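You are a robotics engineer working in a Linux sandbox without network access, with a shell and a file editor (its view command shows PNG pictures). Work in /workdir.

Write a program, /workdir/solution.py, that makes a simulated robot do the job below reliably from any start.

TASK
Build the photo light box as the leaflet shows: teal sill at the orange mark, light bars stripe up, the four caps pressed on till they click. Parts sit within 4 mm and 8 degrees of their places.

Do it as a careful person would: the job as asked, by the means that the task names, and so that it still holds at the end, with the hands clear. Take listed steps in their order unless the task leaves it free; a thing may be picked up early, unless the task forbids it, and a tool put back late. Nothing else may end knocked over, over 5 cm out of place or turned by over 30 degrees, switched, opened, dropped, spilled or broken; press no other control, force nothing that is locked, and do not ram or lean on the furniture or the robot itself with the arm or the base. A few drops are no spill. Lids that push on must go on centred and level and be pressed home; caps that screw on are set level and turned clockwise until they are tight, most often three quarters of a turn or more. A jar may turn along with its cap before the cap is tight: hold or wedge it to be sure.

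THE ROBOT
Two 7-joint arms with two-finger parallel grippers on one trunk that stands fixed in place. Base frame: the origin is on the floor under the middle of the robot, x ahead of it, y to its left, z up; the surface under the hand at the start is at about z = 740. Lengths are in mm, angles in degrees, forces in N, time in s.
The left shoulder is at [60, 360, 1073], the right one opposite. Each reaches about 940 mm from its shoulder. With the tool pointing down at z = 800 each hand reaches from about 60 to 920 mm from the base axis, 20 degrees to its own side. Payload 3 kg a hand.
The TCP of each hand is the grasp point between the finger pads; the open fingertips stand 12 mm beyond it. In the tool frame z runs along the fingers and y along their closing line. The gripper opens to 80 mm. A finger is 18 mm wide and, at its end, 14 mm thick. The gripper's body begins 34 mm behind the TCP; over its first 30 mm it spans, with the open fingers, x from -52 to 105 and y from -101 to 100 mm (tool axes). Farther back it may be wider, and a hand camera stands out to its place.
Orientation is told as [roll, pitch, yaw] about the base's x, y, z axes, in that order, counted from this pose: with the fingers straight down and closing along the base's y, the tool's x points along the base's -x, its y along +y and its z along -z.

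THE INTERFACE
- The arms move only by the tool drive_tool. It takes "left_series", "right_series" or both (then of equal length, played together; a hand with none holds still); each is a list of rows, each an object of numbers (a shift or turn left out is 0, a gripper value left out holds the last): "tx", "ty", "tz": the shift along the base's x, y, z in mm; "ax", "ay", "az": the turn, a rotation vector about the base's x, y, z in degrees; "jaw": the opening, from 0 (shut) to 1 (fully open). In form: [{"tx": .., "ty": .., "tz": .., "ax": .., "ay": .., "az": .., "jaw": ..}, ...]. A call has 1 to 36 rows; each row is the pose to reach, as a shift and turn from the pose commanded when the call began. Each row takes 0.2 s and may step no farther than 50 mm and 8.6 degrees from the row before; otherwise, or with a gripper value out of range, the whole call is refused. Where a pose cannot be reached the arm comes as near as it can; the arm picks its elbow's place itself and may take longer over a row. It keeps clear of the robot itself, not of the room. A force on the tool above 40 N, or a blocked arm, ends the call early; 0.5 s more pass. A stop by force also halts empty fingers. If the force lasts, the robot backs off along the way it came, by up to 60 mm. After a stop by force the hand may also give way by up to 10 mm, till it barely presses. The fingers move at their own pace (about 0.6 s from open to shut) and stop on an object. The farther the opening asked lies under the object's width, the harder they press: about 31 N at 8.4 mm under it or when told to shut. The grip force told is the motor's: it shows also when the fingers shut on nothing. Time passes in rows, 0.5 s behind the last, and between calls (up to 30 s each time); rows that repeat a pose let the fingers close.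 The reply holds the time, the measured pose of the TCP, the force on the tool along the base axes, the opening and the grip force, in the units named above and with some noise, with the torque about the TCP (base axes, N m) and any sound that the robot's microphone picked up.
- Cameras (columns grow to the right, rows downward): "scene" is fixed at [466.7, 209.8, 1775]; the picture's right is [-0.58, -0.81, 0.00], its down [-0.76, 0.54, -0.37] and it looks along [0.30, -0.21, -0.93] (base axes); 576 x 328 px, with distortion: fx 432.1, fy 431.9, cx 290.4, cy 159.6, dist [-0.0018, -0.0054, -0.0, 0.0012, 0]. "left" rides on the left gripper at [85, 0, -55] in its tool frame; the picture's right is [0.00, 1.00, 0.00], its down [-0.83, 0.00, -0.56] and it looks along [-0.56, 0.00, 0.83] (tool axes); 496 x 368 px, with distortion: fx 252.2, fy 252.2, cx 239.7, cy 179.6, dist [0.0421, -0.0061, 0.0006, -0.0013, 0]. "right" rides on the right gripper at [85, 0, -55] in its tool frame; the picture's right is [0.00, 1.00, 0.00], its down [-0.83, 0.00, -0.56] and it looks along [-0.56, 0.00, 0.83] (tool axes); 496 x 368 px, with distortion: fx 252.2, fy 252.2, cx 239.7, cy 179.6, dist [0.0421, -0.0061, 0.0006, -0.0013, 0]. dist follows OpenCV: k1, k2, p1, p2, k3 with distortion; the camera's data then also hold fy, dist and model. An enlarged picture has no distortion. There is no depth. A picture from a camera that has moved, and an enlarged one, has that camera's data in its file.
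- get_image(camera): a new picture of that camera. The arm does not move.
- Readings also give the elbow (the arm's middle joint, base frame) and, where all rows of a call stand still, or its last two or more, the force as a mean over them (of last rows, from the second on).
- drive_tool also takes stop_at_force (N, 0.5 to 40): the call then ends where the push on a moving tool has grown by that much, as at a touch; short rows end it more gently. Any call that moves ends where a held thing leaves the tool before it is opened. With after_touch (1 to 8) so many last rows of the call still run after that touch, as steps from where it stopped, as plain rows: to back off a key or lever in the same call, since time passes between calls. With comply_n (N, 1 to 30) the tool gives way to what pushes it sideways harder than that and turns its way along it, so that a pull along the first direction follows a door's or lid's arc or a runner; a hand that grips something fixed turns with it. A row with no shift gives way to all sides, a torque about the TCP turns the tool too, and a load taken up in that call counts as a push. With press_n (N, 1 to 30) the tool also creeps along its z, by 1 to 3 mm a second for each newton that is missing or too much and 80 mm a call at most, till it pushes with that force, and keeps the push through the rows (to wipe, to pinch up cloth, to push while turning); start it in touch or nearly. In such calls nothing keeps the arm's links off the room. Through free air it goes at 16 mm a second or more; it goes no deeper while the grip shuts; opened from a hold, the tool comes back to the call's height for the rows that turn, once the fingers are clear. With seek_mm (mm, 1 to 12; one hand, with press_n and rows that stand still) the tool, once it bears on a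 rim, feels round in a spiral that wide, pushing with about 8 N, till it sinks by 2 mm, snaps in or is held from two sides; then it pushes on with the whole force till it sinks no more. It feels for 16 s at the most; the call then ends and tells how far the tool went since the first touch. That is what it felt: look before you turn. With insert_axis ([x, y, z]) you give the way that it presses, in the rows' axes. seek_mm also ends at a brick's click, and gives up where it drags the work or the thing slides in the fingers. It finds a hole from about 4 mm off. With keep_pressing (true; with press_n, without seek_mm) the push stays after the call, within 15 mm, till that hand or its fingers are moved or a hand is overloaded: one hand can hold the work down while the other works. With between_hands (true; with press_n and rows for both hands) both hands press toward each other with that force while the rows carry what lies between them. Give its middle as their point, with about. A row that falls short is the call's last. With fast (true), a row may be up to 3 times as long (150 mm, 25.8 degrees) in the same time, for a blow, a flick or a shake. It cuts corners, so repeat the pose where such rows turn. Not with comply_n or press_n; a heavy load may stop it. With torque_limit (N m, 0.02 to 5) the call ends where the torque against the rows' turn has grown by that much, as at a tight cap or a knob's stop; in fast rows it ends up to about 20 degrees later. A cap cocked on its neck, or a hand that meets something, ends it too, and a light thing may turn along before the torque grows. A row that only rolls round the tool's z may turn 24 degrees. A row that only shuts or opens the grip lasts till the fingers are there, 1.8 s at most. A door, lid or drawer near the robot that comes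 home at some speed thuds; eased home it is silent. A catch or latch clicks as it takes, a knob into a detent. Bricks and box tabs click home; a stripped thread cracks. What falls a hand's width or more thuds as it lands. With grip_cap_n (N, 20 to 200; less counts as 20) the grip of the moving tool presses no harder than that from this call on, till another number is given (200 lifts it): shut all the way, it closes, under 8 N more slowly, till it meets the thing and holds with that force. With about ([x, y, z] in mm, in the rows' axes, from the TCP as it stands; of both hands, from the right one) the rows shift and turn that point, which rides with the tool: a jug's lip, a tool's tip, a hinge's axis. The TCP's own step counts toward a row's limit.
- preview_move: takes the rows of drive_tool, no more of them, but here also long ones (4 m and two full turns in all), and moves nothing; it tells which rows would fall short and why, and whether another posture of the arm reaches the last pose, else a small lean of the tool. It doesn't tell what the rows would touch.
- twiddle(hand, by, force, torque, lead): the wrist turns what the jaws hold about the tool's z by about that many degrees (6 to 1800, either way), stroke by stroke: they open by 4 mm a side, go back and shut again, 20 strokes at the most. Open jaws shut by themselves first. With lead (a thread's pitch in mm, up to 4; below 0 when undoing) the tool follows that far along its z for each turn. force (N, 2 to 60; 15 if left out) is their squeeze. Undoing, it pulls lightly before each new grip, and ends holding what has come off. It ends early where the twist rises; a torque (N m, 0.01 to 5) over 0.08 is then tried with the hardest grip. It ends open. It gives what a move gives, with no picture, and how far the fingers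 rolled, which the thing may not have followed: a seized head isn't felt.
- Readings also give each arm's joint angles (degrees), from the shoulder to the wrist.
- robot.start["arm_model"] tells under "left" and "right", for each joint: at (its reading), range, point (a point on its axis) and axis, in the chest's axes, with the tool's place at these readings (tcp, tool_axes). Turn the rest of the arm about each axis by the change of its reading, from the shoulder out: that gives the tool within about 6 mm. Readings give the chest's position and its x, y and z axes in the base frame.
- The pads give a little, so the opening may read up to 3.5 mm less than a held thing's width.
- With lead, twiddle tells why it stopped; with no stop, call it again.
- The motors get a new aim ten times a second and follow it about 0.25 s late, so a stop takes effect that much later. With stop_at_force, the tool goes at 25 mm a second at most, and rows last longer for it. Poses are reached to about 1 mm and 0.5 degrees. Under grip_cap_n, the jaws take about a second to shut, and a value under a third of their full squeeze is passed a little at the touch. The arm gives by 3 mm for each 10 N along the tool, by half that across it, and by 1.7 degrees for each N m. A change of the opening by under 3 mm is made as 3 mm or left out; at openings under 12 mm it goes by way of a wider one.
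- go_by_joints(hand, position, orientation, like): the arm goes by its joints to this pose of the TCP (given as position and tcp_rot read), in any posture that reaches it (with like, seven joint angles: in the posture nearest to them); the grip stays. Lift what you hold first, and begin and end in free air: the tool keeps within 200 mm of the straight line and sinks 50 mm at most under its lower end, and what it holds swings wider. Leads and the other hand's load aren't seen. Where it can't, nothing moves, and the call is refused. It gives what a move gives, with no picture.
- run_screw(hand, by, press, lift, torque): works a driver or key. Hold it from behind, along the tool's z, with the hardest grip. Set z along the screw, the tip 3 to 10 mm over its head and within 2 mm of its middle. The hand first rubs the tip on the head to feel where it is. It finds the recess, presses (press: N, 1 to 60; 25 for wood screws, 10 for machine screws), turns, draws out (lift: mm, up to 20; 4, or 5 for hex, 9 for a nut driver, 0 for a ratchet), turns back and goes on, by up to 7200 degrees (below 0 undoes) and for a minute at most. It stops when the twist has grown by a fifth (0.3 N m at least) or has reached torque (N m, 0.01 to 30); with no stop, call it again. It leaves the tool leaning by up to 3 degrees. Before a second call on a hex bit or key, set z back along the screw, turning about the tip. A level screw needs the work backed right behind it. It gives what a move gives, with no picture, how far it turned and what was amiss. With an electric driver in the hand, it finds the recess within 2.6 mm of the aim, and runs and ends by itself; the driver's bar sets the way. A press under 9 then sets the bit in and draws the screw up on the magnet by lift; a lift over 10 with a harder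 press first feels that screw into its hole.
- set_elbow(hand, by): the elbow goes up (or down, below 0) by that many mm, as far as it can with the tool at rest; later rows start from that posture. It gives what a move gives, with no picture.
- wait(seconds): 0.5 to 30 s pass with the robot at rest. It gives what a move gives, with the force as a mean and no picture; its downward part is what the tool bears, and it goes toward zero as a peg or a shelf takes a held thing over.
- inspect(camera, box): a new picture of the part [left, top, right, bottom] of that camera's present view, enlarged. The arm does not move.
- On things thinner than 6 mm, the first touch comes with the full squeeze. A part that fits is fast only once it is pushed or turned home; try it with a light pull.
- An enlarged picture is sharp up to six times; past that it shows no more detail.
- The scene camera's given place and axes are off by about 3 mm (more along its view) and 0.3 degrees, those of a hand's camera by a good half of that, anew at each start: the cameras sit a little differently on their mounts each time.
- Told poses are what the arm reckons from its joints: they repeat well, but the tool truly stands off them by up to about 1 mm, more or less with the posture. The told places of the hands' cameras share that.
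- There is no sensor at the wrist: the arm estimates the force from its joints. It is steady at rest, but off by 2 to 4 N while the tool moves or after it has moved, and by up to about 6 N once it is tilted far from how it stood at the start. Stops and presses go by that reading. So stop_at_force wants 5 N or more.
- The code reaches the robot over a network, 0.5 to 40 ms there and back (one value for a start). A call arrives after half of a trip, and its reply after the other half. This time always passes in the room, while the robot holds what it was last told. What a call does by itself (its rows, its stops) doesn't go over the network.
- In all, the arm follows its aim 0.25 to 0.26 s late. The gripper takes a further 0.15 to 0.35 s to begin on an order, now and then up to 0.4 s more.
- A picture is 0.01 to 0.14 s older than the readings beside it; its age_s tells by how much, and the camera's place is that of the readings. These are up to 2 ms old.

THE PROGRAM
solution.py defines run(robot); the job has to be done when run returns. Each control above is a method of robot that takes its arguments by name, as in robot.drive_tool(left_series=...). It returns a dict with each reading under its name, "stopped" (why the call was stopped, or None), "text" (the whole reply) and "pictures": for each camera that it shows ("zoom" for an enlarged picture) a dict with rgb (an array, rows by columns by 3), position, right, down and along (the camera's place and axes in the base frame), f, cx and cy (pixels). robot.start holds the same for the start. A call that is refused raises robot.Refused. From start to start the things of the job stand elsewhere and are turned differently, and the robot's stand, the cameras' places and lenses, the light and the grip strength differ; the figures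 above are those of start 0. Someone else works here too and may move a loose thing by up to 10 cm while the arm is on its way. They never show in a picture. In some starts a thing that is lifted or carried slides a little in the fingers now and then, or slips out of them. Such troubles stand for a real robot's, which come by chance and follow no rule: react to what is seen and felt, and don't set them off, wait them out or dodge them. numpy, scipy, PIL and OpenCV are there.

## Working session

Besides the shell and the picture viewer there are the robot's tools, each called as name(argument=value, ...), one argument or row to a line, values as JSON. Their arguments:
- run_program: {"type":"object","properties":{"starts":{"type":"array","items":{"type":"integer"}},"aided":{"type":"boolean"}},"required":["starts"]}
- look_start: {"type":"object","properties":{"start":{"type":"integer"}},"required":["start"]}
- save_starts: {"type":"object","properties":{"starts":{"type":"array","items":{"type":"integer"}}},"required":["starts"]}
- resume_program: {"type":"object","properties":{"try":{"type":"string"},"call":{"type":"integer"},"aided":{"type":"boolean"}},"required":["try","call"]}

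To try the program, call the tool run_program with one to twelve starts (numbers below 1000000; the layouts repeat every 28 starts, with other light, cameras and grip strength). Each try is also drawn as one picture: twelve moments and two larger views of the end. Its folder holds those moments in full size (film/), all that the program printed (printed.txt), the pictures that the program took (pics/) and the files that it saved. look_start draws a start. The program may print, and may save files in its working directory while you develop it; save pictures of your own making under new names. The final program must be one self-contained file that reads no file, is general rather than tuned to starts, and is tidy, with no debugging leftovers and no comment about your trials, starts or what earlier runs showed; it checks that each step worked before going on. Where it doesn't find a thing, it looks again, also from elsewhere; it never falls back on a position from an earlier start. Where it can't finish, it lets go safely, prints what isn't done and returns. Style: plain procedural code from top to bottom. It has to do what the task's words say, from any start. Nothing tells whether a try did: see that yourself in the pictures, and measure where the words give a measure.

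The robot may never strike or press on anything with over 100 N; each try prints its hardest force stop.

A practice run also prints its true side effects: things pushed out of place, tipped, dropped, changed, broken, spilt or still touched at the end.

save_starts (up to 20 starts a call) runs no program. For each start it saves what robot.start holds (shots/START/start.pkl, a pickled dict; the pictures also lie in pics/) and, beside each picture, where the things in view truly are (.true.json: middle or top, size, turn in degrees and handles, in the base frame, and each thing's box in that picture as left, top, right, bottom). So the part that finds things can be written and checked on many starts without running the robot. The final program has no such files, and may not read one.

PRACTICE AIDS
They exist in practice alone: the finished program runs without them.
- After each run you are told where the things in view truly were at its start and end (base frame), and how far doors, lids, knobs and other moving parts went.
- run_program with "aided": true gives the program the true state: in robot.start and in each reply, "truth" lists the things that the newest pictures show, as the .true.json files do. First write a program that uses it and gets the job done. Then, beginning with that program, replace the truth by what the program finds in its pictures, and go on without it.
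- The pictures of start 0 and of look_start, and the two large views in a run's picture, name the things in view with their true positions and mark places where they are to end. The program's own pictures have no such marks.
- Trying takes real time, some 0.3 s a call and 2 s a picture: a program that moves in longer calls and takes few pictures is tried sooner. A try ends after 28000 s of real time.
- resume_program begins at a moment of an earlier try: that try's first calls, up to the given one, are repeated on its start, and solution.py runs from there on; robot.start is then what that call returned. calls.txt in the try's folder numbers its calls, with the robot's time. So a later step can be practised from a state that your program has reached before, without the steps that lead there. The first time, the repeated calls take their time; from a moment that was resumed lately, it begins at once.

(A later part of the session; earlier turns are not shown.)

```bash
cd /workdir && cat src/e_look.py src/e_lost.py
```

```text
# ---------------------------------------------------------------- looking

MOUNT = pose((85, 0, -55), (0, -33.82, 0)) @ flat((0, 0, 0), 90)       # a hand's camera in the tool frame
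FINGER_EDGES = np.vstack([rows for s in SIGNS for rows in (
    line((9, s * 9.45, -4.5), (9, s * 9.45, 7.5), 12), line((9, s * 3, 9.5), (9, s * 9.5, 9.5), 6),
    line((-9, s * 3, -5.6), (-9, s * 9, -5.6), 6), line((9, s * 3, -5.6), (9, s * 9, -5.6), 6))])
ON_TABLE = np.array([1.0, 1, 0, 0, 0, 1])


def as_view(picture, hand=None):
    eye = pose(picture["position"])
    eye[:3, :3] = Rotation.from_matrix(np.c_[picture["right"], picture["down"], picture["along"]]).as_matrix()
    view = dict(image=picture["rgb"].astype(np.float32), eye=eye, f=picture["f"], cx=picture["cx"],
                cy=picture["cy"], dist=picture.get("dist"))
    if hand:
        view["tool"] = eye @ inv(MOUNT)
        view["tool"][:3, 3] = S.now[hand + "_position"]
        view["eye"], view["opening"] = view["tool"] @ S.mount[hand], opening(hand)
    return view


def foreseen(hand, T):
    """The view that the hand's camera has at that tool pose."""
    return dict(S.lens[hand], eye=T @ S.mount[hand])


def picture(hand, points=None, margin=0.0):
    """A new picture, enlarged as far as these points and a margin about them allow."""
    view = foreseen(hand, tool(hand))
    size = np.array(view["image"].shape[1::-1])
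    low, high = np.zeros(2), size * 1.0
    if points is not None:
        pixels = project(view, points)
        border = margin * view["f"] / norm(points - view["eye"][:3, 3])[:, None]
        low, high = np.clip((pixels - border).min(0), 0, size), np.clip((pixels + border).max(0), 0, size)
    half = size / 2 * np.clip(((high - low) / size).max(), 1 / 6, 1)
    if half[0] > 0.45 * size[0]:
        return as_view(act("get_image", camera=hand)["pictures"][hand], hand)
    middle = np.clip((low + high) / 2, half, size - half)
    box = [int(v) for v in np.r_[middle - half, middle + half].round()]
    return as_view(act("inspect", camera=hand, box=box)["pictures"]["zoom"], hand)


def cover(hand, T, leave_out=(), with_load=True):
    """All that may hide something from the hand's camera at that tool pose."""
    load = carried() if with_load else []
    return S.holders + part_solids(leave_out) + moved(T, finger_solids(opening(hand)) + load)


def corners(solids, grow=0.0):
    signs = np.array([(i, j, k) for i in SIGNS for j in SIGNS for k in SIGNS])
    return np.vstack([put(at, signs * (half + grow)) for at, half, _ in solids])


def viewpoint(hand, near, points, leave_out=(), slab=None):
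    """A tool pose near the given one and turned alike, from which most of the points are to be seen.

    slab: the pose of a thin plate that must not be seen edge on.
    """
    shifts = np.array([(x, y, z) for x in (0, -30, 30, -60, 60, -100, 100) for y in (0, -30, 30, -60, 60, -100, 100)
                       for z in (0, 25, 50, 90)], float)
    shifts = shifts[np.argsort(norm(shifts), kind="stable")]
    poses = np.array([pose(s) @ near for s in shifts])
    usable = in_reach(hand, poses, 2) & (clearance(hand, poses, opening(hand), carried()) > 10)
    if slab is not None:
        usable &= np.abs((inv(slab) @ poses @ S.mount[hand])[:, 1, 3]) > 25
    best, most = None, -np.inf
    for T, length in zip(poses[usable], norm(shifts[usable])):
        if 1 - length / 400 < most:
            break
        view = foreseen(hand, T)
        seen = inside(view, project(view, points), 18)
        seen[seen] = ~hidden(view["eye"][:3, 3], points[seen], cover(hand, T, leave_out), 1.5)
        if seen.mean() - length / 400 > most:
            best, most = T, seen.mean() - length / 400
    if best is None:
        raise Trouble(f"the {hand} hand has no place to look from")
    return best


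def overlook(point, turn=0.0, hand=None):
    """A picture of the table about a point, from well above it."""
    hand = hand or min(HANDS, key=lambda h: norm(point - S.shoulder[h]))
    away = (point - S.shoulder[hand]) * (1, 1, 0)
    facing = flat(point * (1, 1, 0), np.degrees(np.arctan2(away[1], away[0])) - turn * SIDE[hand])
    travel(hand, drawn_in(hand, facing @ pose((-110, 0, TABLE + 340)) @ DOWN))
    if opening(hand) < 75:
        set_opening(hand, 80)
    rest()
    return hand, picture(hand)


# ---------------------------------------------------------------- finding the things

def colour_mask(view, name):
    image = cv2.GaussianBlur(view["image"], (0, 0), 0.7)
    bright = image[image.min(2) >= np.percentile(image.min(2), 97)].mean(0)
    hue, strength, light = cv2.split(cv2.cvtColor(image * (bright.mean() / bright).astype(np.float32) / 255,
                                                  cv2.COLOR_RGB2HSV))
    light = light / (bright.mean() / 255)
    yellow, dark = (hue > 43) & (hue < 70) & (strength > 0.42) & (light > 0.45), (light < 0.33) & (hue > 150)
    return dict(base=(hue > 12) & (hue < 36) & (strength > 0.64) & (light > 0.45),
                rail=(hue > 188) & (hue < 232) & (strength > 0.36) & (light > 0.6 - 0.45 * (strength - 0.36)),
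                stripe=yellow, bar=yellow | dark, backdrop=dark, diffuser=(strength < 0.14) & (light > 0.58),
                sill=(hue > 160) & (hue < 192) & (strength > 0.45),
                cap=((hue < 9) | (hue > 340)) & (strength > 0.45) & (light > 0.2),
                plinth=(hue > 212) & (hue < 250) & (strength > 0.4) & (light < 0.65),
                roof=(strength < 0.14) & (light > 0.66))[name].astype(np.uint8)


def on_plane(view, pixels, z):
    lens = np.array([[view["f"], 0, view["cx"]], [0, view["f"], view["cy"]], [0, 0, 1]])
    dist = None if view["dist"] is None else np.array(view["dist"], float)
    rays = cv2.undistortPoints(np.array(pixels, float).reshape(-1, 1, 2), lens, dist)[:, 0]
    rays = np.c_[rays, np.ones(len(rays))] @ view["eye"][:3, :3].T
    return view["eye"][:3, 3] + rays * ((z - view["eye"][2, 3]) / np.minimum(rays[:, 2:], -1e-3))


# The patch of colour that gives a part away: its height on the part and the ranges of its length and width.
PATCHES = dict(base=(DECK, (85, 120), (3, 45)), rail=(8, (150, 195), (14, 42)), bar=(10, (66, 95), (2, 14)),
               sill=(20, (115, 170), (1, 50)), cap=(9, (12, 36), (9, 27)), plinth=(22, (36, 68), (32, 60)),
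               roof=(8, (150, 190), (108, 145)))
TILTS = dict(plinth=15, roof=3)         # how such a part leans where it lies over a tray's edge


def patches(view, name):
    """Rough poses for the parts of a kind, from the patches of their colour."""
    height, lengths, widths = PATCHES[name]
    found = []
    for contour in cv2.findContours(colour_mask(view, "stripe" if name == "bar" else name), cv2.RETR_LIST, cv2.CHAIN_APPROX_NONE)[0]:
        if len(contour) >= 10:
            points = on_plane(view, contour, KINDS[name].rest + height)[:, :2]
            middle, (length, width), yaw = cv2.minAreaRect(points.astype(np.float32))
            if width > length:
                length, width, yaw = width, length, yaw + 90
            if lengths[0] < length < lengths[1] and widths[0] < width < widths[1]:
                at = flat((*middle, KINDS[name].rest), yaw)
                if name == "base":
                    found += [at @ flat((0, s * (87 + width / 2), 0), s * 90) for s in SIGNS]
                else:
                    found.append(at)
    return found


def sightings(hand, view, name):
    """The poses at which the picture shows parts of a kind, the clearest first."""
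    found = []
    for guess in patches(view, name):
        if hidden(view["eye"][:3, 3], guess[None, :3, 3], S.leaflet, 0)[0]:
            continue
        close = picture(hand, corners(moved(guess, KINDS[name].solids)), 15)
        fingers = moved(view["tool"], finger_solids(opening(hand)))
        top = pose(PATCHES[name][0] * UP)
        search = np.array([8, 8, 0, 0, 0, 4 * (KINDS[name].turns < 24)])
        at, support, _ = fit([close], KINDS[name].outline, guess, search + (0, 0, 2, 0, 0, 0), fingers, search)
        for yaw in range(0, 360, 45) if name in TILTS and support < 0.82 else ():
            tilted = guess @ top @ pose(-2 * UP, put(flat((0, 0, 0), yaw), (TILTS[name], 0, 0))) @ inv(top)
            search = np.array([5, 5, 2, TILTS[name] / 3, TILTS[name] / 3, search[5]])
            other, better, _ = fit([close], KINDS[name].outline, tilted, search, fingers, search, top)
            if better > support:
                at, support = other, better
        if support > 0.5 and all(norm(at[:2, 3] - other[:2, 3]) > 12 for _, other in found):
            found.append((support, at))
    return [at for _, at in sorted(found, key=lambda f: -f[0])]


def tray_outline(name):
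    (x0, x1), (y0, y1) = TRAYS[name]["x"], TRAYS[name]["y"]
    return fixed([rectangle((x1 - x0) / 2 - 6, (y1 - y0) / 2 - 6, 0, (40, 40), 6, ((x0 + x1) / 2, (y0 + y1) / 2))])


def find_tray(hand, view, name):
    """A tray's pose, from the two parts in its first rests and from its rim."""
    beams = sorted(sightings(hand, view, name)[:2], key=lambda at: norm(at[:2, 3]))
    guesses = []
    for at in beams:
        at = flat((*at[:2, 3], FELT), yaw_of(at) + 90)
        at = at if at[:2, 0] @ at[:2, 3] > 0 else at @ flat((0, 0, 0), 180)
        guesses += [at @ pose((-x, -y, 0)) for _, x, y in TRAYS[name]["holds"][:2]]
    agreed = [a for a in guesses[:2] for b in guesses[2:] if norm(a[:3, 3] - b[:3, 3]) < 12]
    fits = [fit([view], tray_outline(name), guess, 2 * ON_TABLE, moved(view["tool"], finger_solids(80)), 3 * ON_TABLE)
            for guess in agreed or guesses]
    tray, support, _ = max(fits, key=lambda f: f[1], default=(None, 0, None))
    return tray if agreed or support > 0.55 else None


def add_part(name, at):
    part = SimpleNamespace(kind=name, at=at, in_hand=None, place=None)
    S.parts.append(part)
    return part


def add_tray(name, tray):
    """Enters a tray, its holders and the parts to be expected in them."""
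    S.trays[name] = tray
    S.furniture += moved(tray, [block(TRAYS[name]["x"], TRAYS[name]["y"], (-8, 0.5))])
    for held, x, y in TRAYS[name]["holds"]:
        at = tray @ flat((x, y, 0), 90)
        S.holders += moved(at, holder_solids(held))
        S.furniture += moved(at, holder_solids(held))
        add_part(held, raised(at, KINDS[held].rest - FELT))


def loose(name):
    return [part for part in S.parts if part.kind == name and part.place is None]


def tray_middle(name):
    return put(S.trays[name], (np.mean(TRAYS[name]["x"]), np.mean(TRAYS[name]["y"]), 0))


def note_loose_parts(hand, view):
    for name, count in (("plinth", 1), ("cap", 4), ("roof", 1)):
        if sum(part.kind == name for part in S.parts) < count:
            for at in sightings(hand, view, name):
                known = [part for part in S.parts if part.kind == name]
                if len(known) < count and all(norm(part.at[:2, 3] - at[:2, 3]) > 14 for part in known):
                    add_part(name, at)


def survey():
    """Finds the base and the two trays, and from them where the leaflet stands."""
    for bearing in (20, -20, 50, -50, 0, 35, -35, 70, -70):
        hand, view = overlook(put(flat((0, 0, TABLE), bearing), (760, 0, 0)))
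        for name in TRAYS:
            tray = None if name in S.trays else find_tray(hand, view, name)
            if tray is not None:
                S.trays[name] = tray
        for at in sightings(hand, view, "base")[:1] if S.base is None else ():
            S.base = add_part("base", at)
        if S.base and len(S.trays) == 2:
            break
    else:
        raise Trouble("the base and the two trays were not all found")
    forward = unit(sum(tray[:3, 0] for tray in S.trays.values()))
    S.bench = flat((0, 0, TABLE), np.degrees(np.arctan2(forward[1], forward[0])))
    rims = put(inv(S.bench), corners([solid for name, tray in S.trays.items() for solid in moved(
        tray, [block(TRAYS[name]["x"], TRAYS[name]["y"], 0)])]))
    S.front, S.back = rims[:, 0].min(), rims[:, 0].max()
    leaflet = S.bench @ pose((S.back + 10, 0, 0), (0, 28, 0))
    S.furniture += moved(leaflet, [block((0, 100), 900, (0, 340))])
    S.leaflet = moved(leaflet, [block((50, 100), 900, (0, 340))])


def take_stock():
    """Looks at each tray once more, for its exact place and for the parts that lie loose on it."""
    for name, wanted in (("rail", {"plinth": 1}), ("bar", {"cap": 4, "roof": 1})):
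        for turn in (0, 90, 45):
            hand, view = overlook(tray_middle(name), turn)
            if turn == 0:
                tray = find_tray(hand, view, name)
                add_tray(name, S.trays[name] if tray is None else tray)
            note_loose_parts(hand, view)
            if all(len(loose(n)) == count for n, count in wanted.items()):
                break


def calibrate(hand):
    """Finds how the hand's camera sits, from its own fingers and from the base seen from three sides."""
    looks = []
    away = S.base.at[:3, 3] - S.shoulder[hand]
    for turn in (160, 80, 0):
        facing = flat(S.base.at[:3, 3], np.degrees(np.arctan2(away[1], away[0])) - turn * SIDE[hand])
        travel(hand, drawn_in(hand, facing @ pose((-35, 0, 255)) @ DOWN))
        set_opening(hand, 80)
        view = picture(hand, corners(moved(S.base.at, [block(95, 95, (DECK, DECK))])), 6)
        at, support, _ = fit([view], KINDS["base"].outline, S.base.at, (8, 8, 6, 0.5, 0.5, 3),
                             cover(hand, view["tool"], [S.base]), (10, 10, 5, 0, 0, 2))
        if support < 0.5 or any(norm(at[:2, 3] - T[:2, 3]) > 16 for _, _, T, _ in looks):
            raise Trouble("the base is not where it was")
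        looks.append((view, KINDS["base"].outline, at, cover(hand, view["tool"], [S.base])))
    rows = FINGER_EDGES + np.sign(FINGER_EDGES) * (0, opening(hand) / 2, 0, 0, 0, 0)
    views = [picture(hand, put(tool(hand), rows[s * rows[:, 1] > 0, :3]), 8) for s in SIGNS]
    at, support, _ = fit(views, fixed([rows]), views[0]["tool"], (4, 4, 4, 0.4, 0.4, 0.4), (), (5, 5, 5, 0, 0, 0))
    looks += [(view, fixed([rows]), at, ()) for view in views if support > 0.4]
    matches = []
    for index, (view, outline, at, hiding) in enumerate(looks):
        points = edge_points(view, outline, at, hiding)
        offset, clear = nearest_edges(points, 0.4)
        matches.append((view, points["rows"], points["pixels"] + offset[:, None] * points["across"], points["across"],
                        np.sqrt(clear) / max(points["scale"] / 4, 1), index < 3))

    def misfit(x):
        base = flat((*looks[2][2][:2, 3], TABLE), yaw_of(looks[2][2])) @ pose(x[6:9], x[9:12])
        errors = [x / np.r_[3, 3, 3, 0.3, 0.3, 0.3, 9, 9, 1.5, 0.2, 0.2, 3, np.full(9, 0.2)]]
        for index, (view, rows, pixels, across, weight, on_base) in enumerate(matches):
            at = pose(x[12 + 3 * index:15 + 3 * index]) @ base if on_base else view["tool"]
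            seen = project(dict(view, eye=view["tool"] @ MOUNT @ pose(x[:3], x[3:6])), put(at, rows[:, :3]))
            error = dot(seen - pixels, across)[:, 0] * weight
            errors.append(error / np.sqrt(1 + np.abs(error)))
        return np.concatenate(errors), base

    x = least_squares(lambda x: misfit(x)[0], np.zeros(21)).x
    S.mount[hand] = MOUNT @ pose(x[:3], x[3:6])
    base = misfit(x)[1]
    S.base.at = flat(base[:3, 3], yaw_of(base))
    return x, support


# ---------------------------------------------------------------- finding a part again, however it lies

LOOK_ALIKE = [("diffuser", "roof", "base"), ("backdrop", "bar", "plinth"), ("post",) + SLABS + BEAMS]
OVER = pose(turn=(180, 0, 0))


def region_of(view, solid):
    region = np.zeros(view["image"].shape[:2], np.uint8)
    cv2.fillConvexPoly(region, cv2.convexHull(project(view, corners([solid], 2)).round().astype(np.int32)), 1)
    return region > 0


def evidence(view, part):
    """For each pixel, how much it speaks for the part. A post is known by its streaks, any other by its colour."""
    scale = view["f"] / (view["eye"][2, 3] - TABLE)
    if part.kind == "post":
        gx, gy = (slope.mean(2) for slope in slopes(view, 0.7))
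        signs = np.dstack([gx * gx - gy * gy, 2 * gx * gy]) / (gx * gx + gy * gy + 25 ** 2)[..., None]
    else:
        signs = 2 * colour_mask(view, part.kind).astype(np.float32) - 1
        spot = put(inv(S.bench), on_plane(view, np.indices(signs.shape[::-1]).T, TABLE))[:, 0].reshape(signs.shape)
        signs[(spot < S.front - 70) | (spot > S.back + 60)] = 0
    alike = next((names for names in LOOK_ALIKE if part.kind in names[:3]), ()) + (part.kind, "post")
    for other in S.parts:
        for solid in moved(other.at, KINDS[other.kind].solids) if other is not part else ():
            region = region_of(view, solid)
            if other.kind in alike:
                signs[region] = 0
            elif part.kind != "post":
                signs[region] = np.maximum(signs[region], -0.15)
    for solid in moved(view["tool"], finger_solids(view["opening"])):
        signs[region_of(view, solid)] = 0
    signs[[0, -1]] = signs[:, [0, -1]] = 0
    return cv2.GaussianBlur(signs, (0, 0), (2.0 if part.kind == "post" else 1.0) * scale)


def skin(solid, count):
    """Points spread evenly over a solid about its middle, and their normals."""
    _, half, is_round = solid
    spots = 2 * ((np.arange(count)[:, None] * (0.8192, 0.6710, 0.5497) + 0.37) % 1) - 1
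    axis = np.searchsorted(np.cumsum(1 / half) / (1 / half).sum(), (np.arange(count) + 0.5) / count)
    normals = np.eye(3)[axis] * np.sign(spots)
    spots = np.where(normals != 0, normals, spots)
    if is_round:
        spots[:, :2] = unit(spots[:, :2]) * np.abs(spots[:, :2]).max(1, keepdims=True)
        normals[axis < 2] = spots[axis < 2] * (1, 1, 0)
    return spots * half, normals


def agreement(view, signs, name, poses):
    """From -1 to 1, how well the evidence agrees with the part's main solid at each of these poses."""
    middles, turns = poses[:, :3, 3], poses[:, :3, :3]
    ray = unit(view["eye"][:3, 3] - middles)
    if name == "post":
        axis = middles[:, None] + np.linspace(-58, 58, 10)[:, None] * turns[:, None, :, 2]
        side = np.cross(ray, turns[:, :, 2])
        x, y = unit(np.diff(project(view, axis[:, [0, -1]]), axis=1)).transpose(2, 0, 1)
        streaks = [dot(sample(signs, project(view, axis + offset * unit(side)[:, None])),
                       np.dstack([y * y - x * x, -2 * x * y])).mean((1, 2)) for offset in (-8, -3, 3, 8)]
        return (np.min(streaks, 0) + np.mean(streaks, 0) / 3) * np.minimum(4 * norm(side), 1)
    points, normals = skin(KINDS[name].solids[0], 150)
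    facing = np.maximum(ray[:, None] @ turns @ normals.T, 0)[:, 0]
    seen = sample(signs, project(view, middles[:, None] + points @ turns.transpose(0, 2, 1)))
    return (facing * seen).sum(1) / np.sqrt(facing.sum(1) * 75)


def rough_poses(part, views, near, radius, count):
    """Some poses, within a radius of a point, at which the part explains the pictures well."""
    random = np.random.default_rng(0)
    at, half, is_round = KINDS[part.kind].solids[0]
    signs = [evidence(view, part) for view in views]
    room, found, many = S.furniture[:-1] + part_solids([part]), [], 12000
    tries = np.tile(np.eye(4), (many, 1, 1))
    tilts = np.radians(random.choice([0, 0, 0, 0, 20, 45, 70, 80, 90, 90, 90], many))
    tries[:, :3, :3] = Rotation.from_euler("ZXZ", np.c_[random.uniform(0, 7, many), tilts,
                                                        random.integers(0, 4, many) * np.pi / 2]).as_matrix()
    heights = TABLE + np.abs(tries[:, 2, :3]) @ half + random.exponential(22, many)
    heights = heights if radius > 40 else near[2] + random.uniform(-radius, radius, many) / 2
    for k, view in enumerate(views):
        odds = norm(signs[k]) ** 2 if part.kind == "post" else np.maximum(signs[k], 0)
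        pixels = np.c_[np.nonzero(odds + 1)[::-1]]
        odds = (odds.ravel().astype(float) + 1e-6) * (norm(on_plane(view, pixels, heights.mean()) - near) < 2 * radius + 200)
        picks = pixels[random.choice(len(odds), len(heights[k::len(views)]), p=odds / odds.sum())]
        tries[k::len(views), :3, 3] = on_plane(view, picks, heights[k::len(views), None])

    def shape(poses):
        return poses[:, :3, :3] * half @ poses[:, :3, :3].transpose(0, 2, 1)

    def merit(poses):
        score = np.mean([agreement(view, s, part.kind, poses) for view, s in zip(views, signs)], 0)
        score -= 0.05 * (norm((poses[:, :3, 3] - near)[:, :2]) / radius) ** 4
        for other in found:
            unlike = norm(poses[:, :3, 3] - other[:3, 3]) + norm(norm(shape(poses) - shape(other[None])))
            score -= unlike < half.max() / 2
        best = np.argsort(-score)[:400]
        gap = gaps(poses[best, None], half[None] * (0.8 if is_round else 1), room)
        return best[np.argsort(0.01 * np.maximum(np.abs(gap) - 4, 0) - score[best])]

    for _ in range(count):
        poses = tries
        for size in 0.78 ** np.arange(14):
            best = merit(poses)[:int(15 + 120 * size)]
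            noise = random.normal(size=(1200, 6)) * random.uniform(0.2, 1.3, (1200, 1)) * size
            noise[:len(best)] = 0
            poses = poses[np.resize(best, 1200)]
            poses[:, :3, 3] += noise[:, :3] * (3 + half.max() / 10)
            poses[:, :3, :3] = poses[:, :3, :3] @ Rotation.from_rotvec(noise[:, 3:] * 0.25).as_matrix()
        found.append(poses[0])
    return [T @ inv(at) for T in found]


def best_fit(part, views, guesses):
    """The best fit of the part's edges near any of the guesses, either way up."""
    kind = KINDS[part.kind]
    middle, half, _ = kind.solids[0]
    hiding = S.holders + part_solids([part])
    for view in views:
        hiding = hiding + moved(view["tool"], finger_solids(view["opening"]))
    search = np.r_[4, 4, 4, np.minimum(np.degrees(4 / np.sqrt(half @ half - half ** 2)), 12)]
    search[5] *= kind.turns < 24
    guesses = guesses + [T @ middle @ OVER @ inv(middle) for T in guesses]
    if part.kind in SLABS + ("rail", "roof"):
        guesses = [T for T in guesses if T[2, 2] >= 0]
    if part.kind == "post":
        guesses = [T @ pose((0, 0, z), (0, 0, yaw)) for T in guesses for z in (-12, -4, 4, 12) for yaw in (0, 45)
                   if T[2, 2] > -0.7]
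    return max((fit(views, kind.outline, T, search, hiding, search, middle)[:2] for T in guesses), key=lambda f: f[1])
```

```bash
cd /workdir && cat src/f_plan.py src/g_build.py src/h_run.py
```

```text
# ---------------------------------------------------------------- choosing a hand and a grip

# How far above its place a part first meets something.
ENTRY = dict(base=0, plinth=12, post=SOCKET_DEPTH, backdrop=POST_TOP - DECK, diffuser=POST_TOP - DECK,
             sill=POST_TOP - DECK, rail=27.5, bar=19.5, cap=9.5, roof=15)


def open_width(name):
    return KINDS[name].width + (16 if name in SLABS else 14)


def hover_height(name):
    return ENTRY[name] + (36 if name in SLABS else 25)


def grip_of(way, skew=0):
    """The tool's pose in the frame of the part that it holds."""
    return way.pads @ pose(turn=(skew, 0, 0)) @ pose(turn=(0, way.lean, 0)) @ DOWN @ pose(-PAD * UP)


def ways_to_hold(hand, name):
    """The ways to hold a part: where the pads sit, how the tool leans and what that costs in sureness."""
    tall = name in SLABS or name == "post"
    ways = []
    for lean in (0, -10, 10, -20, 20, -30, 30, -40, 40):
        dip = 9.5 * np.sin(np.radians(abs(lean))) - 8.8 * (1 - np.cos(np.radians(lean)))
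        for along in (0, -15, 15, -30, 30, -45, 45) if name in SLABS + BEAMS else (0,):
            for higher in (0, 4) if name in SLABS else (0,) if tall or name in BEAMS else (dip,):
                for yaw in range(0, 180, 30) if name == "roof" else (0,):
                    ways.append(SimpleNamespace(
                        pads=flat((along, 0, KINDS[name].grip_height + higher), yaw), lean=lean,
                        cost=(lean / (20 if tall else 12)) ** 2 + (along / 30) ** 2 + higher / 4 * tall))
    tools = np.array([grip_of(way) for way in ways])
    room = gaps(tools[:, None] @ np.array([s[0] for s in PALM]), np.array([s[1] for s in PALM]), KINDS[name].solids)
    for way, T in zip(ways, tools):
        view = foreseen(hand, T)
        way.cost += 3 * (not inside(view, project(view, KINDS[name].tips), 12).any())
    return [way for way, gap in zip(ways, room) if gap > 2]


def strain(hand, tools, heights):
    """What it costs the arm to stand at these heights above these tool poses."""
    cost = np.zeros(len(tools))
    for height in heights:
        span, twist, _, _ = posture(hand, raised(tools, height))
        here = (np.maximum(span - STRETCH_LIMIT + 30, 0) / 20) ** 2 + (np.maximum(np.abs(twist) - 135, 0) / 15) ** 2
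        here += 0.002 * np.abs(twist - 45 * SIDE[hand])
        cost = np.maximum(cost, np.where((span < STRETCH_LIMIT) & (np.abs(twist) < TWIST_LIMIT - 4), here, np.inf))
    return cost


def crowding(hand, part, tools, heights):
    """What it costs to come so near to other things with open fingers."""
    gap = np.min([clearance(hand, raised(tools, h + 4), open_width(part.kind), leave_out=[part]) for h in heights], 0)
    return np.where(gap > 3, (np.maximum(12 - gap, 0) / 4) ** 2, np.inf)


def best_turns(hand, part, at, ways, heights, skews=(0,), falls=(0,)):
    """For each way to hold the part at that pose: the least cost, and the turn, skew and fall that give it."""
    turns = KINDS[part.kind].turns
    options = [(flat((0, 0, 0), 360 * k / turns), skew) for k in range(turns) for skew in skews]
    tools = np.array([at @ turn @ grip_of(way, skew) for way in ways for turn, skew in options])
    base = np.tile([(skew / 5) ** 2 for _, skew in options], len(ways)) + strain(hand, tools, heights)
    costs = np.full((len(tools), len(falls)), np.inf)
    usable = np.isfinite(base)
    for column, fall in enumerate(falls if usable.any() else ()):
        costs[usable, column] = base[usable] + fall / 3 + crowding(
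            hand, part, tools[usable], {max(h, fall) for h in heights})
    costs = costs.reshape(len(ways), -1)
    return costs.min(1), [options[i // len(falls)] + (falls[i % len(falls)],) for i in costs.argmin(1)]


def plan_for(hand, part, place):
    """The best way for that hand to bring the part to a place on the base."""
    name = part.kind
    ways = ways_to_hold(hand, name)
    skews = (0, -4, 4, -8, 8, -12, 12, -16, 16) if name in SLABS else (0,)
    falls = (0, 5, 10, 15, 20, 25, 30, 40, 50, 65, 80) if name == "sill" else (0,)
    top = hover_height(name)
    pick_cost, picks = best_turns(hand, part, part.at, ways, (0, 30, 60), skews)
    place_cost, places = best_turns(hand, part, S.base.at @ place, ways, (0, top / 2, top), falls=falls)
    cost = np.array([way.cost for way in ways]) + pick_cost + place_cost
    best = cost.argmin()
    return SimpleNamespace(cost=cost[best], hand=hand, part=part, way=ways[best], pick_turn=picks[best][0],
                           skew=picks[best][1], place=place @ places[best][0], fall=places[best][2])


def choose(parts, place):
    plan = min((plan_for(hand, part, place) for hand in S.hands for part in parts), key=lambda plan: plan.cost)
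    if not np.isfinite(plan.cost):
        raise Trouble(f"no hand can bring the {parts[0].kind} to its place")
    return plan


# ---------------------------------------------------------------- measuring a part from close by

def landmarks(part):
    """A few points on the part that a picture of it should show."""
    if part.kind == "post" and part.place is not None:
        return put(part.at, corners([block(9, 9, (SHOULDER - 15, SHOULDER)), block(4, 4, (POST_LENGTH,) * 2)]))
    return put(part.at, corners(KINDS[part.kind].solids))


def measure(hand, part, spread, search, points=None):
    """The part's pose from a new picture, and the share of its edges that agree."""
    view = picture(hand, landmarks(part) if points is None else points, 4 + max(search[:3]))
    pivot = pose((0 if part.kind in SLABS else KINDS[part.kind].grip_height) * UP)
    return fit([view], KINDS[part.kind].outline, part.at, spread, cover(hand, view["tool"], [part]), search, pivot)[:2]


def measure_in_hand(hand):
    """Finds how the held part sits between the pads, whether as it was taken or after a slide."""
    part, kind = S.held, KINDS[S.held.kind]
    views = [picture(hand, corners(moved(tool(hand), carried())), 9)]
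    if part.kind in SLABS:
        near = max(kind.tips, key=lambda tip: put(part.in_hand, tip)[0])
        views.append(picture(hand, put(tool(hand) @ part.in_hand, [near, near + 2 * kind.solids[0][1][2] * UP]), 7))
    T = views[0]["tool"]
    fingers, pivot = moved(T, finger_solids(opening(hand))), inv(part.in_hand) @ pose(PAD * UP)
    pivot = pose(pivot[:3, 3], (0, 0, yaw_of(pivot)))
    spin = 1.5 if part.kind == "roof" else 0.3
    snug = (0.3, 0.3, 0.3, 0.4, 0.4, spin)
    at, support, _ = fit(views, kind.outline, T @ part.in_hand, snug, fingers, snug, pivot)
    slid, better, _ = fit(views, kind.outline, T @ part.in_hand, (0.4, 0.4, 3, 0.4, 3, spin), fingers,
                          (0.5, 0.4, 8, 0.4, 5, spin), pivot)
    if better > support + 0.1:
        at, support = slid, better
    part.in_hand = inv(T) @ at
    return support


def squared_up(in_hand, name):
    """How a part that stands so between the open pads will sit once they have shut on it."""
    pads = pose(PAD * UP)
    across = np.array([0.0, 1, 0]) @ in_hand[:3, :3]
    flat_side = unit(across * (1, 1, 0) if KINDS[name].turns == 24 or name == "roof" else across * (0, 1, 0))
    turn = np.degrees(np.cross(in_hand[:3, :3] @ flat_side, (0, 1, 0)))
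    in_hand = pads @ pose(turn=turn) @ inv(pads) @ in_hand
    return pose((0, -put(in_hand, KINDS[name].grip_height * UP)[1], 0)) @ in_hand


# ---------------------------------------------------------------- taking a part

def loose_spread(name):
    """How far a loose part may lie from where it is thought to be."""
    if name in SLABS:
        return np.array([6, 4, 0.4, 4.5, 0.2, 1.5])
    tilt, height = dict(plinth=(6, 3), roof=(3, 3)).get(name, (0.2, 0.4))
    return np.array([6, 6, height, tilt, tilt, 1.5 * (KINDS[name].turns < 24)])


def fetch(plan):
    """Looks at the part from close by, takes it and lifts it clear."""
    hand, part = plan.hand, plan.part
    part.at = part.at @ plan.pick_turn
    if part.kind not in TILTS:
        part.at[2, 3] = KINDS[part.kind].rest + S.base.at[2, 3] - TABLE
    reach = grip_of(plan.way, plan.skew)
    if S.busy == hand and twisted(hand):
        park()
    set_opening(hand, open_width(part.kind))
    stand = raised(part.at @ reach, 60)
    travel(hand, viewpoint(hand, stand, landmarks(part), [part], part.at if part.kind in SLABS else None))
    at, support = measure(hand, part, loose_spread(part.kind), loose_spread(part.kind))
    if support < 0.4:
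        raise Trouble(f"the {part.kind} is not where it was")
    part.at = at
    goal = part.at @ reach
    follow(hand, [raised(goal, 45), raised(goal, 20)], 20)
    align(hand, raised(goal, 20), [PAD * UP], 0.6)
    if shift(hand, goal[:3, 3] - tool(hand)[:3, 3], 4, stop_at_force=10):
        raise Trouble(f"the fingers met something on the way to the {part.kind}")
    at, support = measure(hand, part, loose_spread(part.kind) / 6, loose_spread(part.kind) / 6)
    if support < 0.3:
        raise Trouble(f"the {part.kind} is not between the fingers")
    set_opening(hand, 0)
    part.in_hand = squared_up(inv(tool(hand)) @ part.at, part.kind)
    S.held = part
    if not holding(hand, 0.3 * abs(plan.skew)):
        raise Trouble(f"the fingers did not get the {part.kind}")
    if shift(hand, 30 * unit(part.at[:3, 2] + UP), 4, stop_at_force=25):
        raise Trouble(f"the {part.kind} does not come free")
    measure_in_hand(hand)


def let_go(hand):
    part, S.held = S.held, None
    part.at = tool(hand) @ part.in_hand
    set_opening(hand, open_width(part.kind))


# ---------------------------------------------------------------- the base

def working_spot():
    """Where between the trays both hands reach the base well."""
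    room = part_solids([S.base]) + [solid for name, tray in S.trays.items()
                                    for solid in moved(tray, [block(TRAYS[name]["x"], TRAYS[name]["y"], (-8, 20))])]
    spots = [S.base.at] + [pose(S.bench[:3, :3] @ (x, y, 0)) @ S.base.at
                           for x in range(-130, 1, 5) for y in range(-60, 61, 5)]
    best, least = S.base.at, np.inf
    for at in spots:
        way = np.array([[pose(t * (at - S.base.at)[:3, 3] + 16 * UP) @ S.base.at] for t in (0.3, 0.6, 1)])
        cost = 0.02 * norm(at[:3, 3] - S.base.at[:3, 3]) ** 2
        for name, weight in (("rail", 2), ("bar", 1)):
            shoulder = min(S.shoulder.values(), key=lambda s: norm(tray_middle(name) - s))
            cost += weight * max(norm(at[:2, 3] - shoulder[:2]) - 690, 0) ** 2
        if cost < least and (at is S.base.at or gaps(way, np.array([[95.0, 95, 16]]), room).min() > 12 and put(
                inv(S.bench) @ at, corners([block(95, 95, 0)]))[:, 0].min() > S.front - 20):
            best, least = at, cost
    return best


def find_base(hand, points=None, search=(6, 6, 0, 0, 0, 3)):
    at, support = measure(hand, S.base, (2, 2, 0.1, 0.1, 0.1, 0.5), search, points)
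    if support < 0.4:
        raise Trouble("the base is not where it was")
    S.base.at = flat((*at[:2, 3], S.base.at[2, 3]), yaw_of(at))


def draw_base_near():
    """Slides the base by its peg to where both hands can work on it."""
    spot = working_spot()
    if norm(spot[:3, 3] - S.base.at[:3, 3]) < 15:
        return
    hand = min(HANDS, key=lambda h: norm(S.base.at[:3, 3] - S.shoulder[h]))
    away = S.base.at[:3, 3] - S.shoulder[hand]
    ways = [way for way in ways_to_hold(hand, "base")]
    facing = flat((0, 0, 0), np.degrees(np.arctan2(away[1], away[0])) - yaw_of(S.base.at))
    tools = np.array([facing @ grip_of(way) for way in ways])
    cost = strain(hand, S.base.at @ tools, (0, 60)) + crowding(hand, S.base, S.base.at @ tools, (0,))
    reach = tools[(cost + [way.cost for way in ways]).argmin()]
    set_opening(hand, 26)
    travel(hand, raised(S.base.at @ reach, 90))
    find_base(hand)
    goal = S.base.at @ reach
    follow(hand, [raised(goal, 20)], 20)
    align(hand, raised(goal, 20), [PAD * UP], 0.6)
    if shift(hand, goal[:3, 3] - tool(hand)[:3, 3], 3, stop_at_force=10):
        raise Trouble("the fingers met something on the way to the peg")
    set_opening(hand, 0)
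    if opening(hand) < 5:
        set_opening(hand, 26)
        raise Trouble("the base is not where it was")
    start = tool(hand)[:3, 3]
    shift(hand, (spot[:3, 3] - S.base.at[:3, 3]) * (1, 1, 0), 5, stop_at_force=22)
    S.base.at = pose((tool(hand)[:3, 3] - start) * (1, 1, 0)) @ S.base.at
    set_opening(hand, 26)
    shift(hand, 120 * UP, 25)
    rest()
    find_base(hand, search=(6, 6, 0, 0, 0, 10))


# ---------------------------------------------------------------- putting a part in its place

def posts_at(name, place):
    """The posts that a part meets at that place."""
    tips = put(place, KINDS[name].tips)[:, :2]
    posts = [part for part in S.parts if part.kind == "post" and part.place is not None]
    return [min(posts, key=lambda post: norm(post.place[:2, 3] - tip)) for tip in tips]


def find_place(hand, name, place, hover):
    """Looks at what the part is to meet and gives its place in the room."""
    if name in ("plinth", "post"):
        spot = S.base.at @ pose((*place[:2, 3], DECK))
        size = 22 if name == "post" else 95
        travel(hand, viewpoint(hand, hover, put(spot, rectangle(size / 2, size / 2, 0, (3, 3), 0)[:, :3]), [S.base]))
        rest()
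        find_base(hand, put(spot, corners([block(size + 15, size + 15, 0)])))
        return S.base.at @ place
    if name == "roof":
        posts = [part for part in S.parts if part.kind == "post"]
    else:
        posts = posts_at(name, place)
        travel(hand, viewpoint(hand, hover, np.vstack([landmarks(post) for post in posts]), posts))
        rest()
        for post in posts:
            at, support = measure(hand, post, (2, 2, 0.4, 0.5, 0.5, 1), (4, 4, 0, 0, 0, 0))
            if support < 0.3:
                raise Trouble("a post is not where it was")
            post.at = at
    seen = np.array([put(post.at, SHOULDER * UP) for post in posts])
    meant = np.array([put(S.base.at @ post.place, SHOULDER * UP) for post in posts])
    turn = 0.0
    if len(posts) > 1:
        a, b = meant - meant.mean(0), seen - seen.mean(0)
        turn = np.degrees(np.arctan2(np.cross(a, b)[:, 2].sum(), dot(a, b).sum()))
    return flat(seen.mean(0) * (1, 1, 0), turn) @ pose(-meant.mean(0) * (1, 1, 0)) @ S.base.at @ place


def lower(hand, depth, force):
    """Goes straight down by that much, slowly at both ends; tells whether something stopped it."""
    start = tool(hand)
    slow = np.arange(1, min(depth, 9), 1.0)
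    end = np.arange(depth, max(depth - 7, slow.max(initial=0)), -1.0)[::-1]
    depths = np.r_[slow, np.arange(slow.max(initial=0) + 4, end.min(initial=depth), 4.0), end]
    return drive(hand, [raised(start, -d) for d in depths], stop_at_force=force)


def height_over(hand, target):
    return put(inv(target) @ tool(hand) @ S.held.in_hand, KINDS[S.held.kind].tips)[:, 2].mean()


def press_cap(hand):
    """Pushes on till the cap is heard to snap."""
    before = S.now[hand + "_force"][2]
    for _ in range(14):
        if "snap" in S.heard or "click" in S.heard:
            return True
        if S.now[hand + "_force"][2] - min(before, 0) > 28 or drive(hand, [raised(tool(hand), -1.5)] * 2):
            break
    return False


def seat(plan):
    hand, part, name = plan.hand, plan.part, plan.part.kind
    hover = raised(S.base.at @ plan.place, hover_height(name)) @ inv(part.in_hand)
    target = find_place(hand, name, plan.place, hover)
    travel(hand, raised(target, hover_height(name)) @ inv(part.in_hand))
    measure_in_hand(hand)
    tips = put(part.in_hand, KINDS[name].tips)
    if name in SLABS:
        align(hand, raised(target, hover_height(name) - 4) @ inv(part.in_hand), tips, 0.5)
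        lower(hand, hover_height(name) - 8 - ENTRY[name], 7)
    align(hand, raised(target, ENTRY[name] + 4) @ inv(part.in_hand), tips, 0.3)
    print("   aligned", put(inv(target) @ tool(hand), tips).ravel(), turn_of(inv(target) @ tool(hand) @ part.in_hand))
    S.heard = ""
    for force in (8, 13):
        lower(hand, height_over(hand, target) + (0 if plan.fall else 3) - plan.fall, force)
        print("   lowered", put(inv(target) @ tool(hand), tips).ravel(), S.now[hand + "_force"])
        if not plan.fall + 2.5 < height_over(hand, target) < ENTRY[name] - 3:
            break
    if height_over(hand, target) > plan.fall + 3.5:
        picture(hand, put(tool(hand), tips), 25)
        shift(hand, (hover_height(name) - height_over(hand, target)) * UP, 8)
        raise Trouble(f"the {name} did not go in")
    if name == "cap" and not press_cap(hand):
        print("   NO SNAP")
    let_go(hand)
    part.place = plan.place
    part.at = target
    shift(hand, 70 * UP, 15)
    rest()
    measure(hand, part, (2, 2, 2, 1, 1, 1), (2, 2, 4, 1, 1, 1))


def begin(robot):
    S.robot, S.now, S.heard = robot, robot.start, ""
    S.shoulder = {h: np.add(robot.start["chest position"], robot.start["arm_model"][h]["point"][0]) for h in HANDS}
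    S.mount = {hand: MOUNT for hand in HANDS}
    S.lens = {hand: as_view(robot.start["pictures"][hand]) for hand in HANDS}
    S.parts, S.trays, S.holders, S.leaflet = [], {}, [], []
    S.furniture = [block(2000, 2000, (TABLE - 100, TABLE))]
    S.base = S.held = S.busy = None
    for hand in HANDS:
        S.busy = hand
        park()
```

```bash
cd /workdir && cat dev/hooks.py dev/x5.py dev/x6.py; ls runs | tail -30
```

```text
# ======== dev hooks
import pickle, time, sys, os, traceback
np.set_printoptions(precision=2, suppress=True, linewidth=200)
DEV=SimpleNamespace(n=0, calls=0, fits=[], save=True)
_fit=fit
_print=print
def print(*a,**k):
    with open('log.txt','a') as f: _print(*a,file=f,**k)
def fit(views, outline, guess, spread, cover=(), search=None, pivot=np.eye(4)):
    T,s,d=_fit(views,outline,guess,spread,cover,search,pivot)
    DEV.n+=1; c=inv(guess@pivot)@T@pivot
    who=sys._getframe(1).f_code.co_name
    print(f'  fit{DEV.n} {who} sup {s:.2f} at {T[:3,3]} d {c[:3,3]} {turn_of(c)}')
    if DEV.save:
        ims=[]
        for v in views:
            im=np.clip(v['image'],0,255).astype(np.uint8).copy()
            p=edge_points(v,outline,T,cover)
            if len(p['pixels']):
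                o,cl=nearest_edges(p,0.4); ok=cl*np.exp(-0.5*(o/(1.8*max(0.5,0.12*p['scale'])))**2)>0.4
                for u,k in zip(p['pixels'],ok): cv2.circle(im,(int(round(u[0]*16)),int(round(u[1]*16))),14,(0,255,0) if k else (255,0,255),-1,cv2.LINE_AA,4)
            ims.append(im)
        cv2.imwrite(f'fit{DEV.n:03d}.jpg',np.hstack([i[:368] for i in ims] if min(len(i) for i in ims)>=368 else [i[:min(len(j) for j in ims)] for i in ims])[...,::-1])
        pickle.dump(dict(views=[dict({k:x for k,x in v.items() if isinstance(k,str)},image=v['image'].astype(np.uint8)) for v in views],guess=guess,spread=spread,cover=cover,search=search,who=who,T=T,held=S.held,part=sys._getframe(1).f_locals.get('part'),piv=pivot,kind=[k for k in KINDS if KINDS[k].outline is outline]),open(f'fit{DEV.n:03d}.pkl','wb')) if DEV.save==2 else None
    return T,s,d
_act=act
def act(name, **a):
    r=_act(name,**a); DEV.calls+=1
    if 'left_position' in r and name not in('inspect','get_image'):
        open('joints.txt','a').write(f"{DEV.calls} {name} "+' '.join(f"{r[h+'_position']} {r[h+'_joint angles']} {r[h+'_force']}" for h in HANDS if h+'_series' in a or a.get('hand')==h)+'\n')
    if r.get('stopped'): print('  STOP',DEV.calls,r['stopped'].split('; the commanded')[0])
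    if 'truth' in r and name in('inspect','get_image'):
        tr=r['truth']; tr=tr['things'] if isinstance(tr,dict) else tr
        open('truth.txt','a').write(f"{DEV.calls} fit{DEV.n+1} t{r.get('time')} held {S.held.kind if S.held else None}: "+'; '.join(f"{t['name']} {t['centre']} {t['yaw']} {t['tilt']}" for t in tr)+'\n')
    for l in r['text'].split('\n'):
        if any(w in l for w in('sound','click','thud','short','heard')): print('  TEXT',DEV.calls,l)
    return r
def checkpoint(tag):
    d={k:v for k,v in vars(S).items() if k not in('robot','now')}
    d['lens']={h:dict(v,image=np.zeros(v['image'].shape,np.uint8)) for h,v in d['lens'].items()}
    pickle.dump(d,open(f'state_{DEV.calls}.pkl','wb')); print('== checkpoint',tag,'call',DEV.calls,'t',S.now['time'])
def restore(robot,path):
    vars(S).update(pickle.load(open(path,'rb'))); S.robot=robot; S.now=robot.start
    DEV.calls=int(path.split('_')[-1][:-4])
    if 'left_position' not in S.now: rest()
def run(robot):
    DEV.save=2
    try: job(robot)
    except Exception as e:
        print(traceback.format_exc()); _print('CRASH',repr(e))
        act('get_image',camera='scene')
        for h in HANDS: act('get_image',camera=h)
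def refind(part):
    hand=S.busy
    shift(hand,(TABLE+260-tool(hand)[2,3])*UP,25)
    for turn in (0,90,45):
        hand,view=overlook(part.at[:3,3],turn)
        for at in sightings(hand,view,part.kind):
            if all(norm(at[:2,3]-p.at[:2,3])>14 for p in S.parts if p is not part and p.kind==part.kind):
                _print('REFOUND',DEV.calls,part.kind,at[:3,3]-part.at[:3,3]); part.at=at; return
    raise Trouble('not found again')
def job(robot):
    begin(robot); survey()
    S.hands=[h for h in HANDS if norm((S.base.at[:3,3]-S.shoulder[h])[:2])<900]
    for h in S.hands: print('CAL',calibrate(h)[0][:6])
    take_stock()
    print([(p.kind,p.at[:3,3].round()) for p in S.parts if p.kind in('cap','roof','plinth','base')])
    print('base',S.base.at[:3,3],yaw_of(S.base.at))
    try: draw_base_near()
    except Trouble as t:
        _print('TROUBLE',DEV.calls,t); z=S.base.at[2,3]; refind(S.base); S.base.at[2,3]=z; draw_base_near()
    print('base',S.base.at[:3,3],yaw_of(S.base.at))
    checkpoint('base')
    for name,places in STEPS:
        for place in sorted(places,key=lambda p:-norm((S.base.at@p)[:2,3])):
            try:
                plan=choose(loose(name),place); print('PLAN',name,plan.hand,round(plan.cost,1),plan.way.lean,plan.way.pads[:3,3],plan.skew,plan.fall)
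                try: fetch(plan)
                except Trouble as t:
                    if S.held or name not in PATCHES: raise
                    _print('TROUBLE',DEV.calls,t); refind(plan.part)
                    plan=choose(loose(name),place); fetch(plan)
                for k in range(3):
                    try: seat(plan); break
                    except Trouble as t:
                        print('TROUBLE',t); _print('TROUBLE',DEV.calls,str(t)[:90])
                        if 'did not go in' not in str(t) or k==2: raise
                checkpoint(name)
            except Trouble as t:
                print('FATAL',t); _print('FATAL',DEV.calls,name,str(t)[:90],tool(plan.hand)[:3,3]); checkpoint('fatal'); act('wait',seconds=2); act('get_image',camera='scene')
                for h in HANDS: act('get_image',camera=h)
                return
    park(); _print('END')
def drop_on_way(plan, row, tag):
    hand, part = plan.hand, plan.part
    name=part.kind
    place=dict(STEPS)[name][0]
    goal=raised(S.base.at@plan.place,hover_height(name))@inv(part.in_hand)
    poses=[tool(hand)]
    for stop in route(hand,goal): poses+=between(hand,poses[-1],stop,30)+[stop]
    poses=poses[1:row+4]; start=tool(hand)
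    rows=[dict(zip(("tx","ty","tz","ax","ay","az"),map(float,np.r_[T[:3,3]-start[:3,3],turn_of(T@inv(start))]))) for T in poses]
    row=min(row,len(rows)-1)
    if row==0: rows=[dict()]*4
    for r in rows[row:]: r['jaw']=min(1,(KINDS[name].width+6)/80)
    act('drive_tool',**{hand+'_series':rows}); act('wait',seconds=2)
    origin=part.at.copy(); part.at=tool(hand)@part.in_hand; lost=part.at.copy(); S.held=None
    S.parts=[p for p in S.parts if p is not part]
    shift(hand,max(TABLE+270-tool(hand)[2,3],5)*UP,25)
    views=[];truth=[]
    for turn in (0,100):
        h,v=overlook(lost[:3,3],turn,hand); tr=S.now['truth']; truth+= tr['things'] if isinstance(tr,dict) else tr
        views.append(dict({k:x for k,x in v.items() if isinstance(k,str)},image=v['image'].astype(np.uint8)))
    d={k:v for k,v in vars(S).items() if k not in('robot','now','lens')}
    pickle.dump(dict(S=d,kind=name,origin=origin,lost=lost,views=views,truth=truth,row=row,hand=hand),open(f'drop_{tag}_{name}.pkl','wb'))
    print('DROP',tag,name,row,lost[:3,3]-origin[:3,3])
def job(robot):
    DEV.save=0
    begin(robot); survey()
    S.hands=[h for h in HANDS if norm((S.base.at[:3,3]-S.shoulder[h])[:2])<900]
    for h in S.hands: calibrate(h)
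    take_stock(); draw_base_near()
    rng=np.random.default_rng(int(abs(S.base.at[0,3]*1000))%100000)
    k=rng.integers(4); P=dict(STEPS)
    seq=[(n,i<k) for i,n in enumerate(['backdrop','diffuser','diffuser','sill'][:k+1])]+[(n,False) for n in ('cap','cap','bar','rail','roof','plinth','post','post','post')]
    for tag,(name,dump) in enumerate(seq):
        try:
            plan=choose(loose(name),P[name][rng.integers(len(P[name]))]); fetch(plan)
            if dump:
                h=plan.hand; travel(h,raised(drawn_in(h,pose((-260,0,0))@tool(h)),0)) ; set_opening(h,30); S.parts=[p for p in S.parts if p is not plan.part]; S.held=None
            else: drop_on_way(plan,int(rng.integers(0,13)),tag)
        except Trouble as t:
            print('TROUBLE',name,t); h=S.busy
            if S.held: S.parts=[p for p in S.parts if p is not S.held]
            S.held=None; set_opening(h,60); shift(h,max(TABLE+270-tool(h)[2,3],5)*UP,25)
    park(); _print('END')
013_start0
013_start1
013_start2
013_start3
013_start4
013_start5
013_start6
013_start9
014_start0
014_start1
014_start10
014_start11
014_start12
014_start13
014_start14
014_start15
014_start16
014_start4
014_start6
014_start8
016_start0
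016_start1
016_start10
016_start12
016_start2
016_start3
016_start4
016_start6
016_start8
016_start9
```

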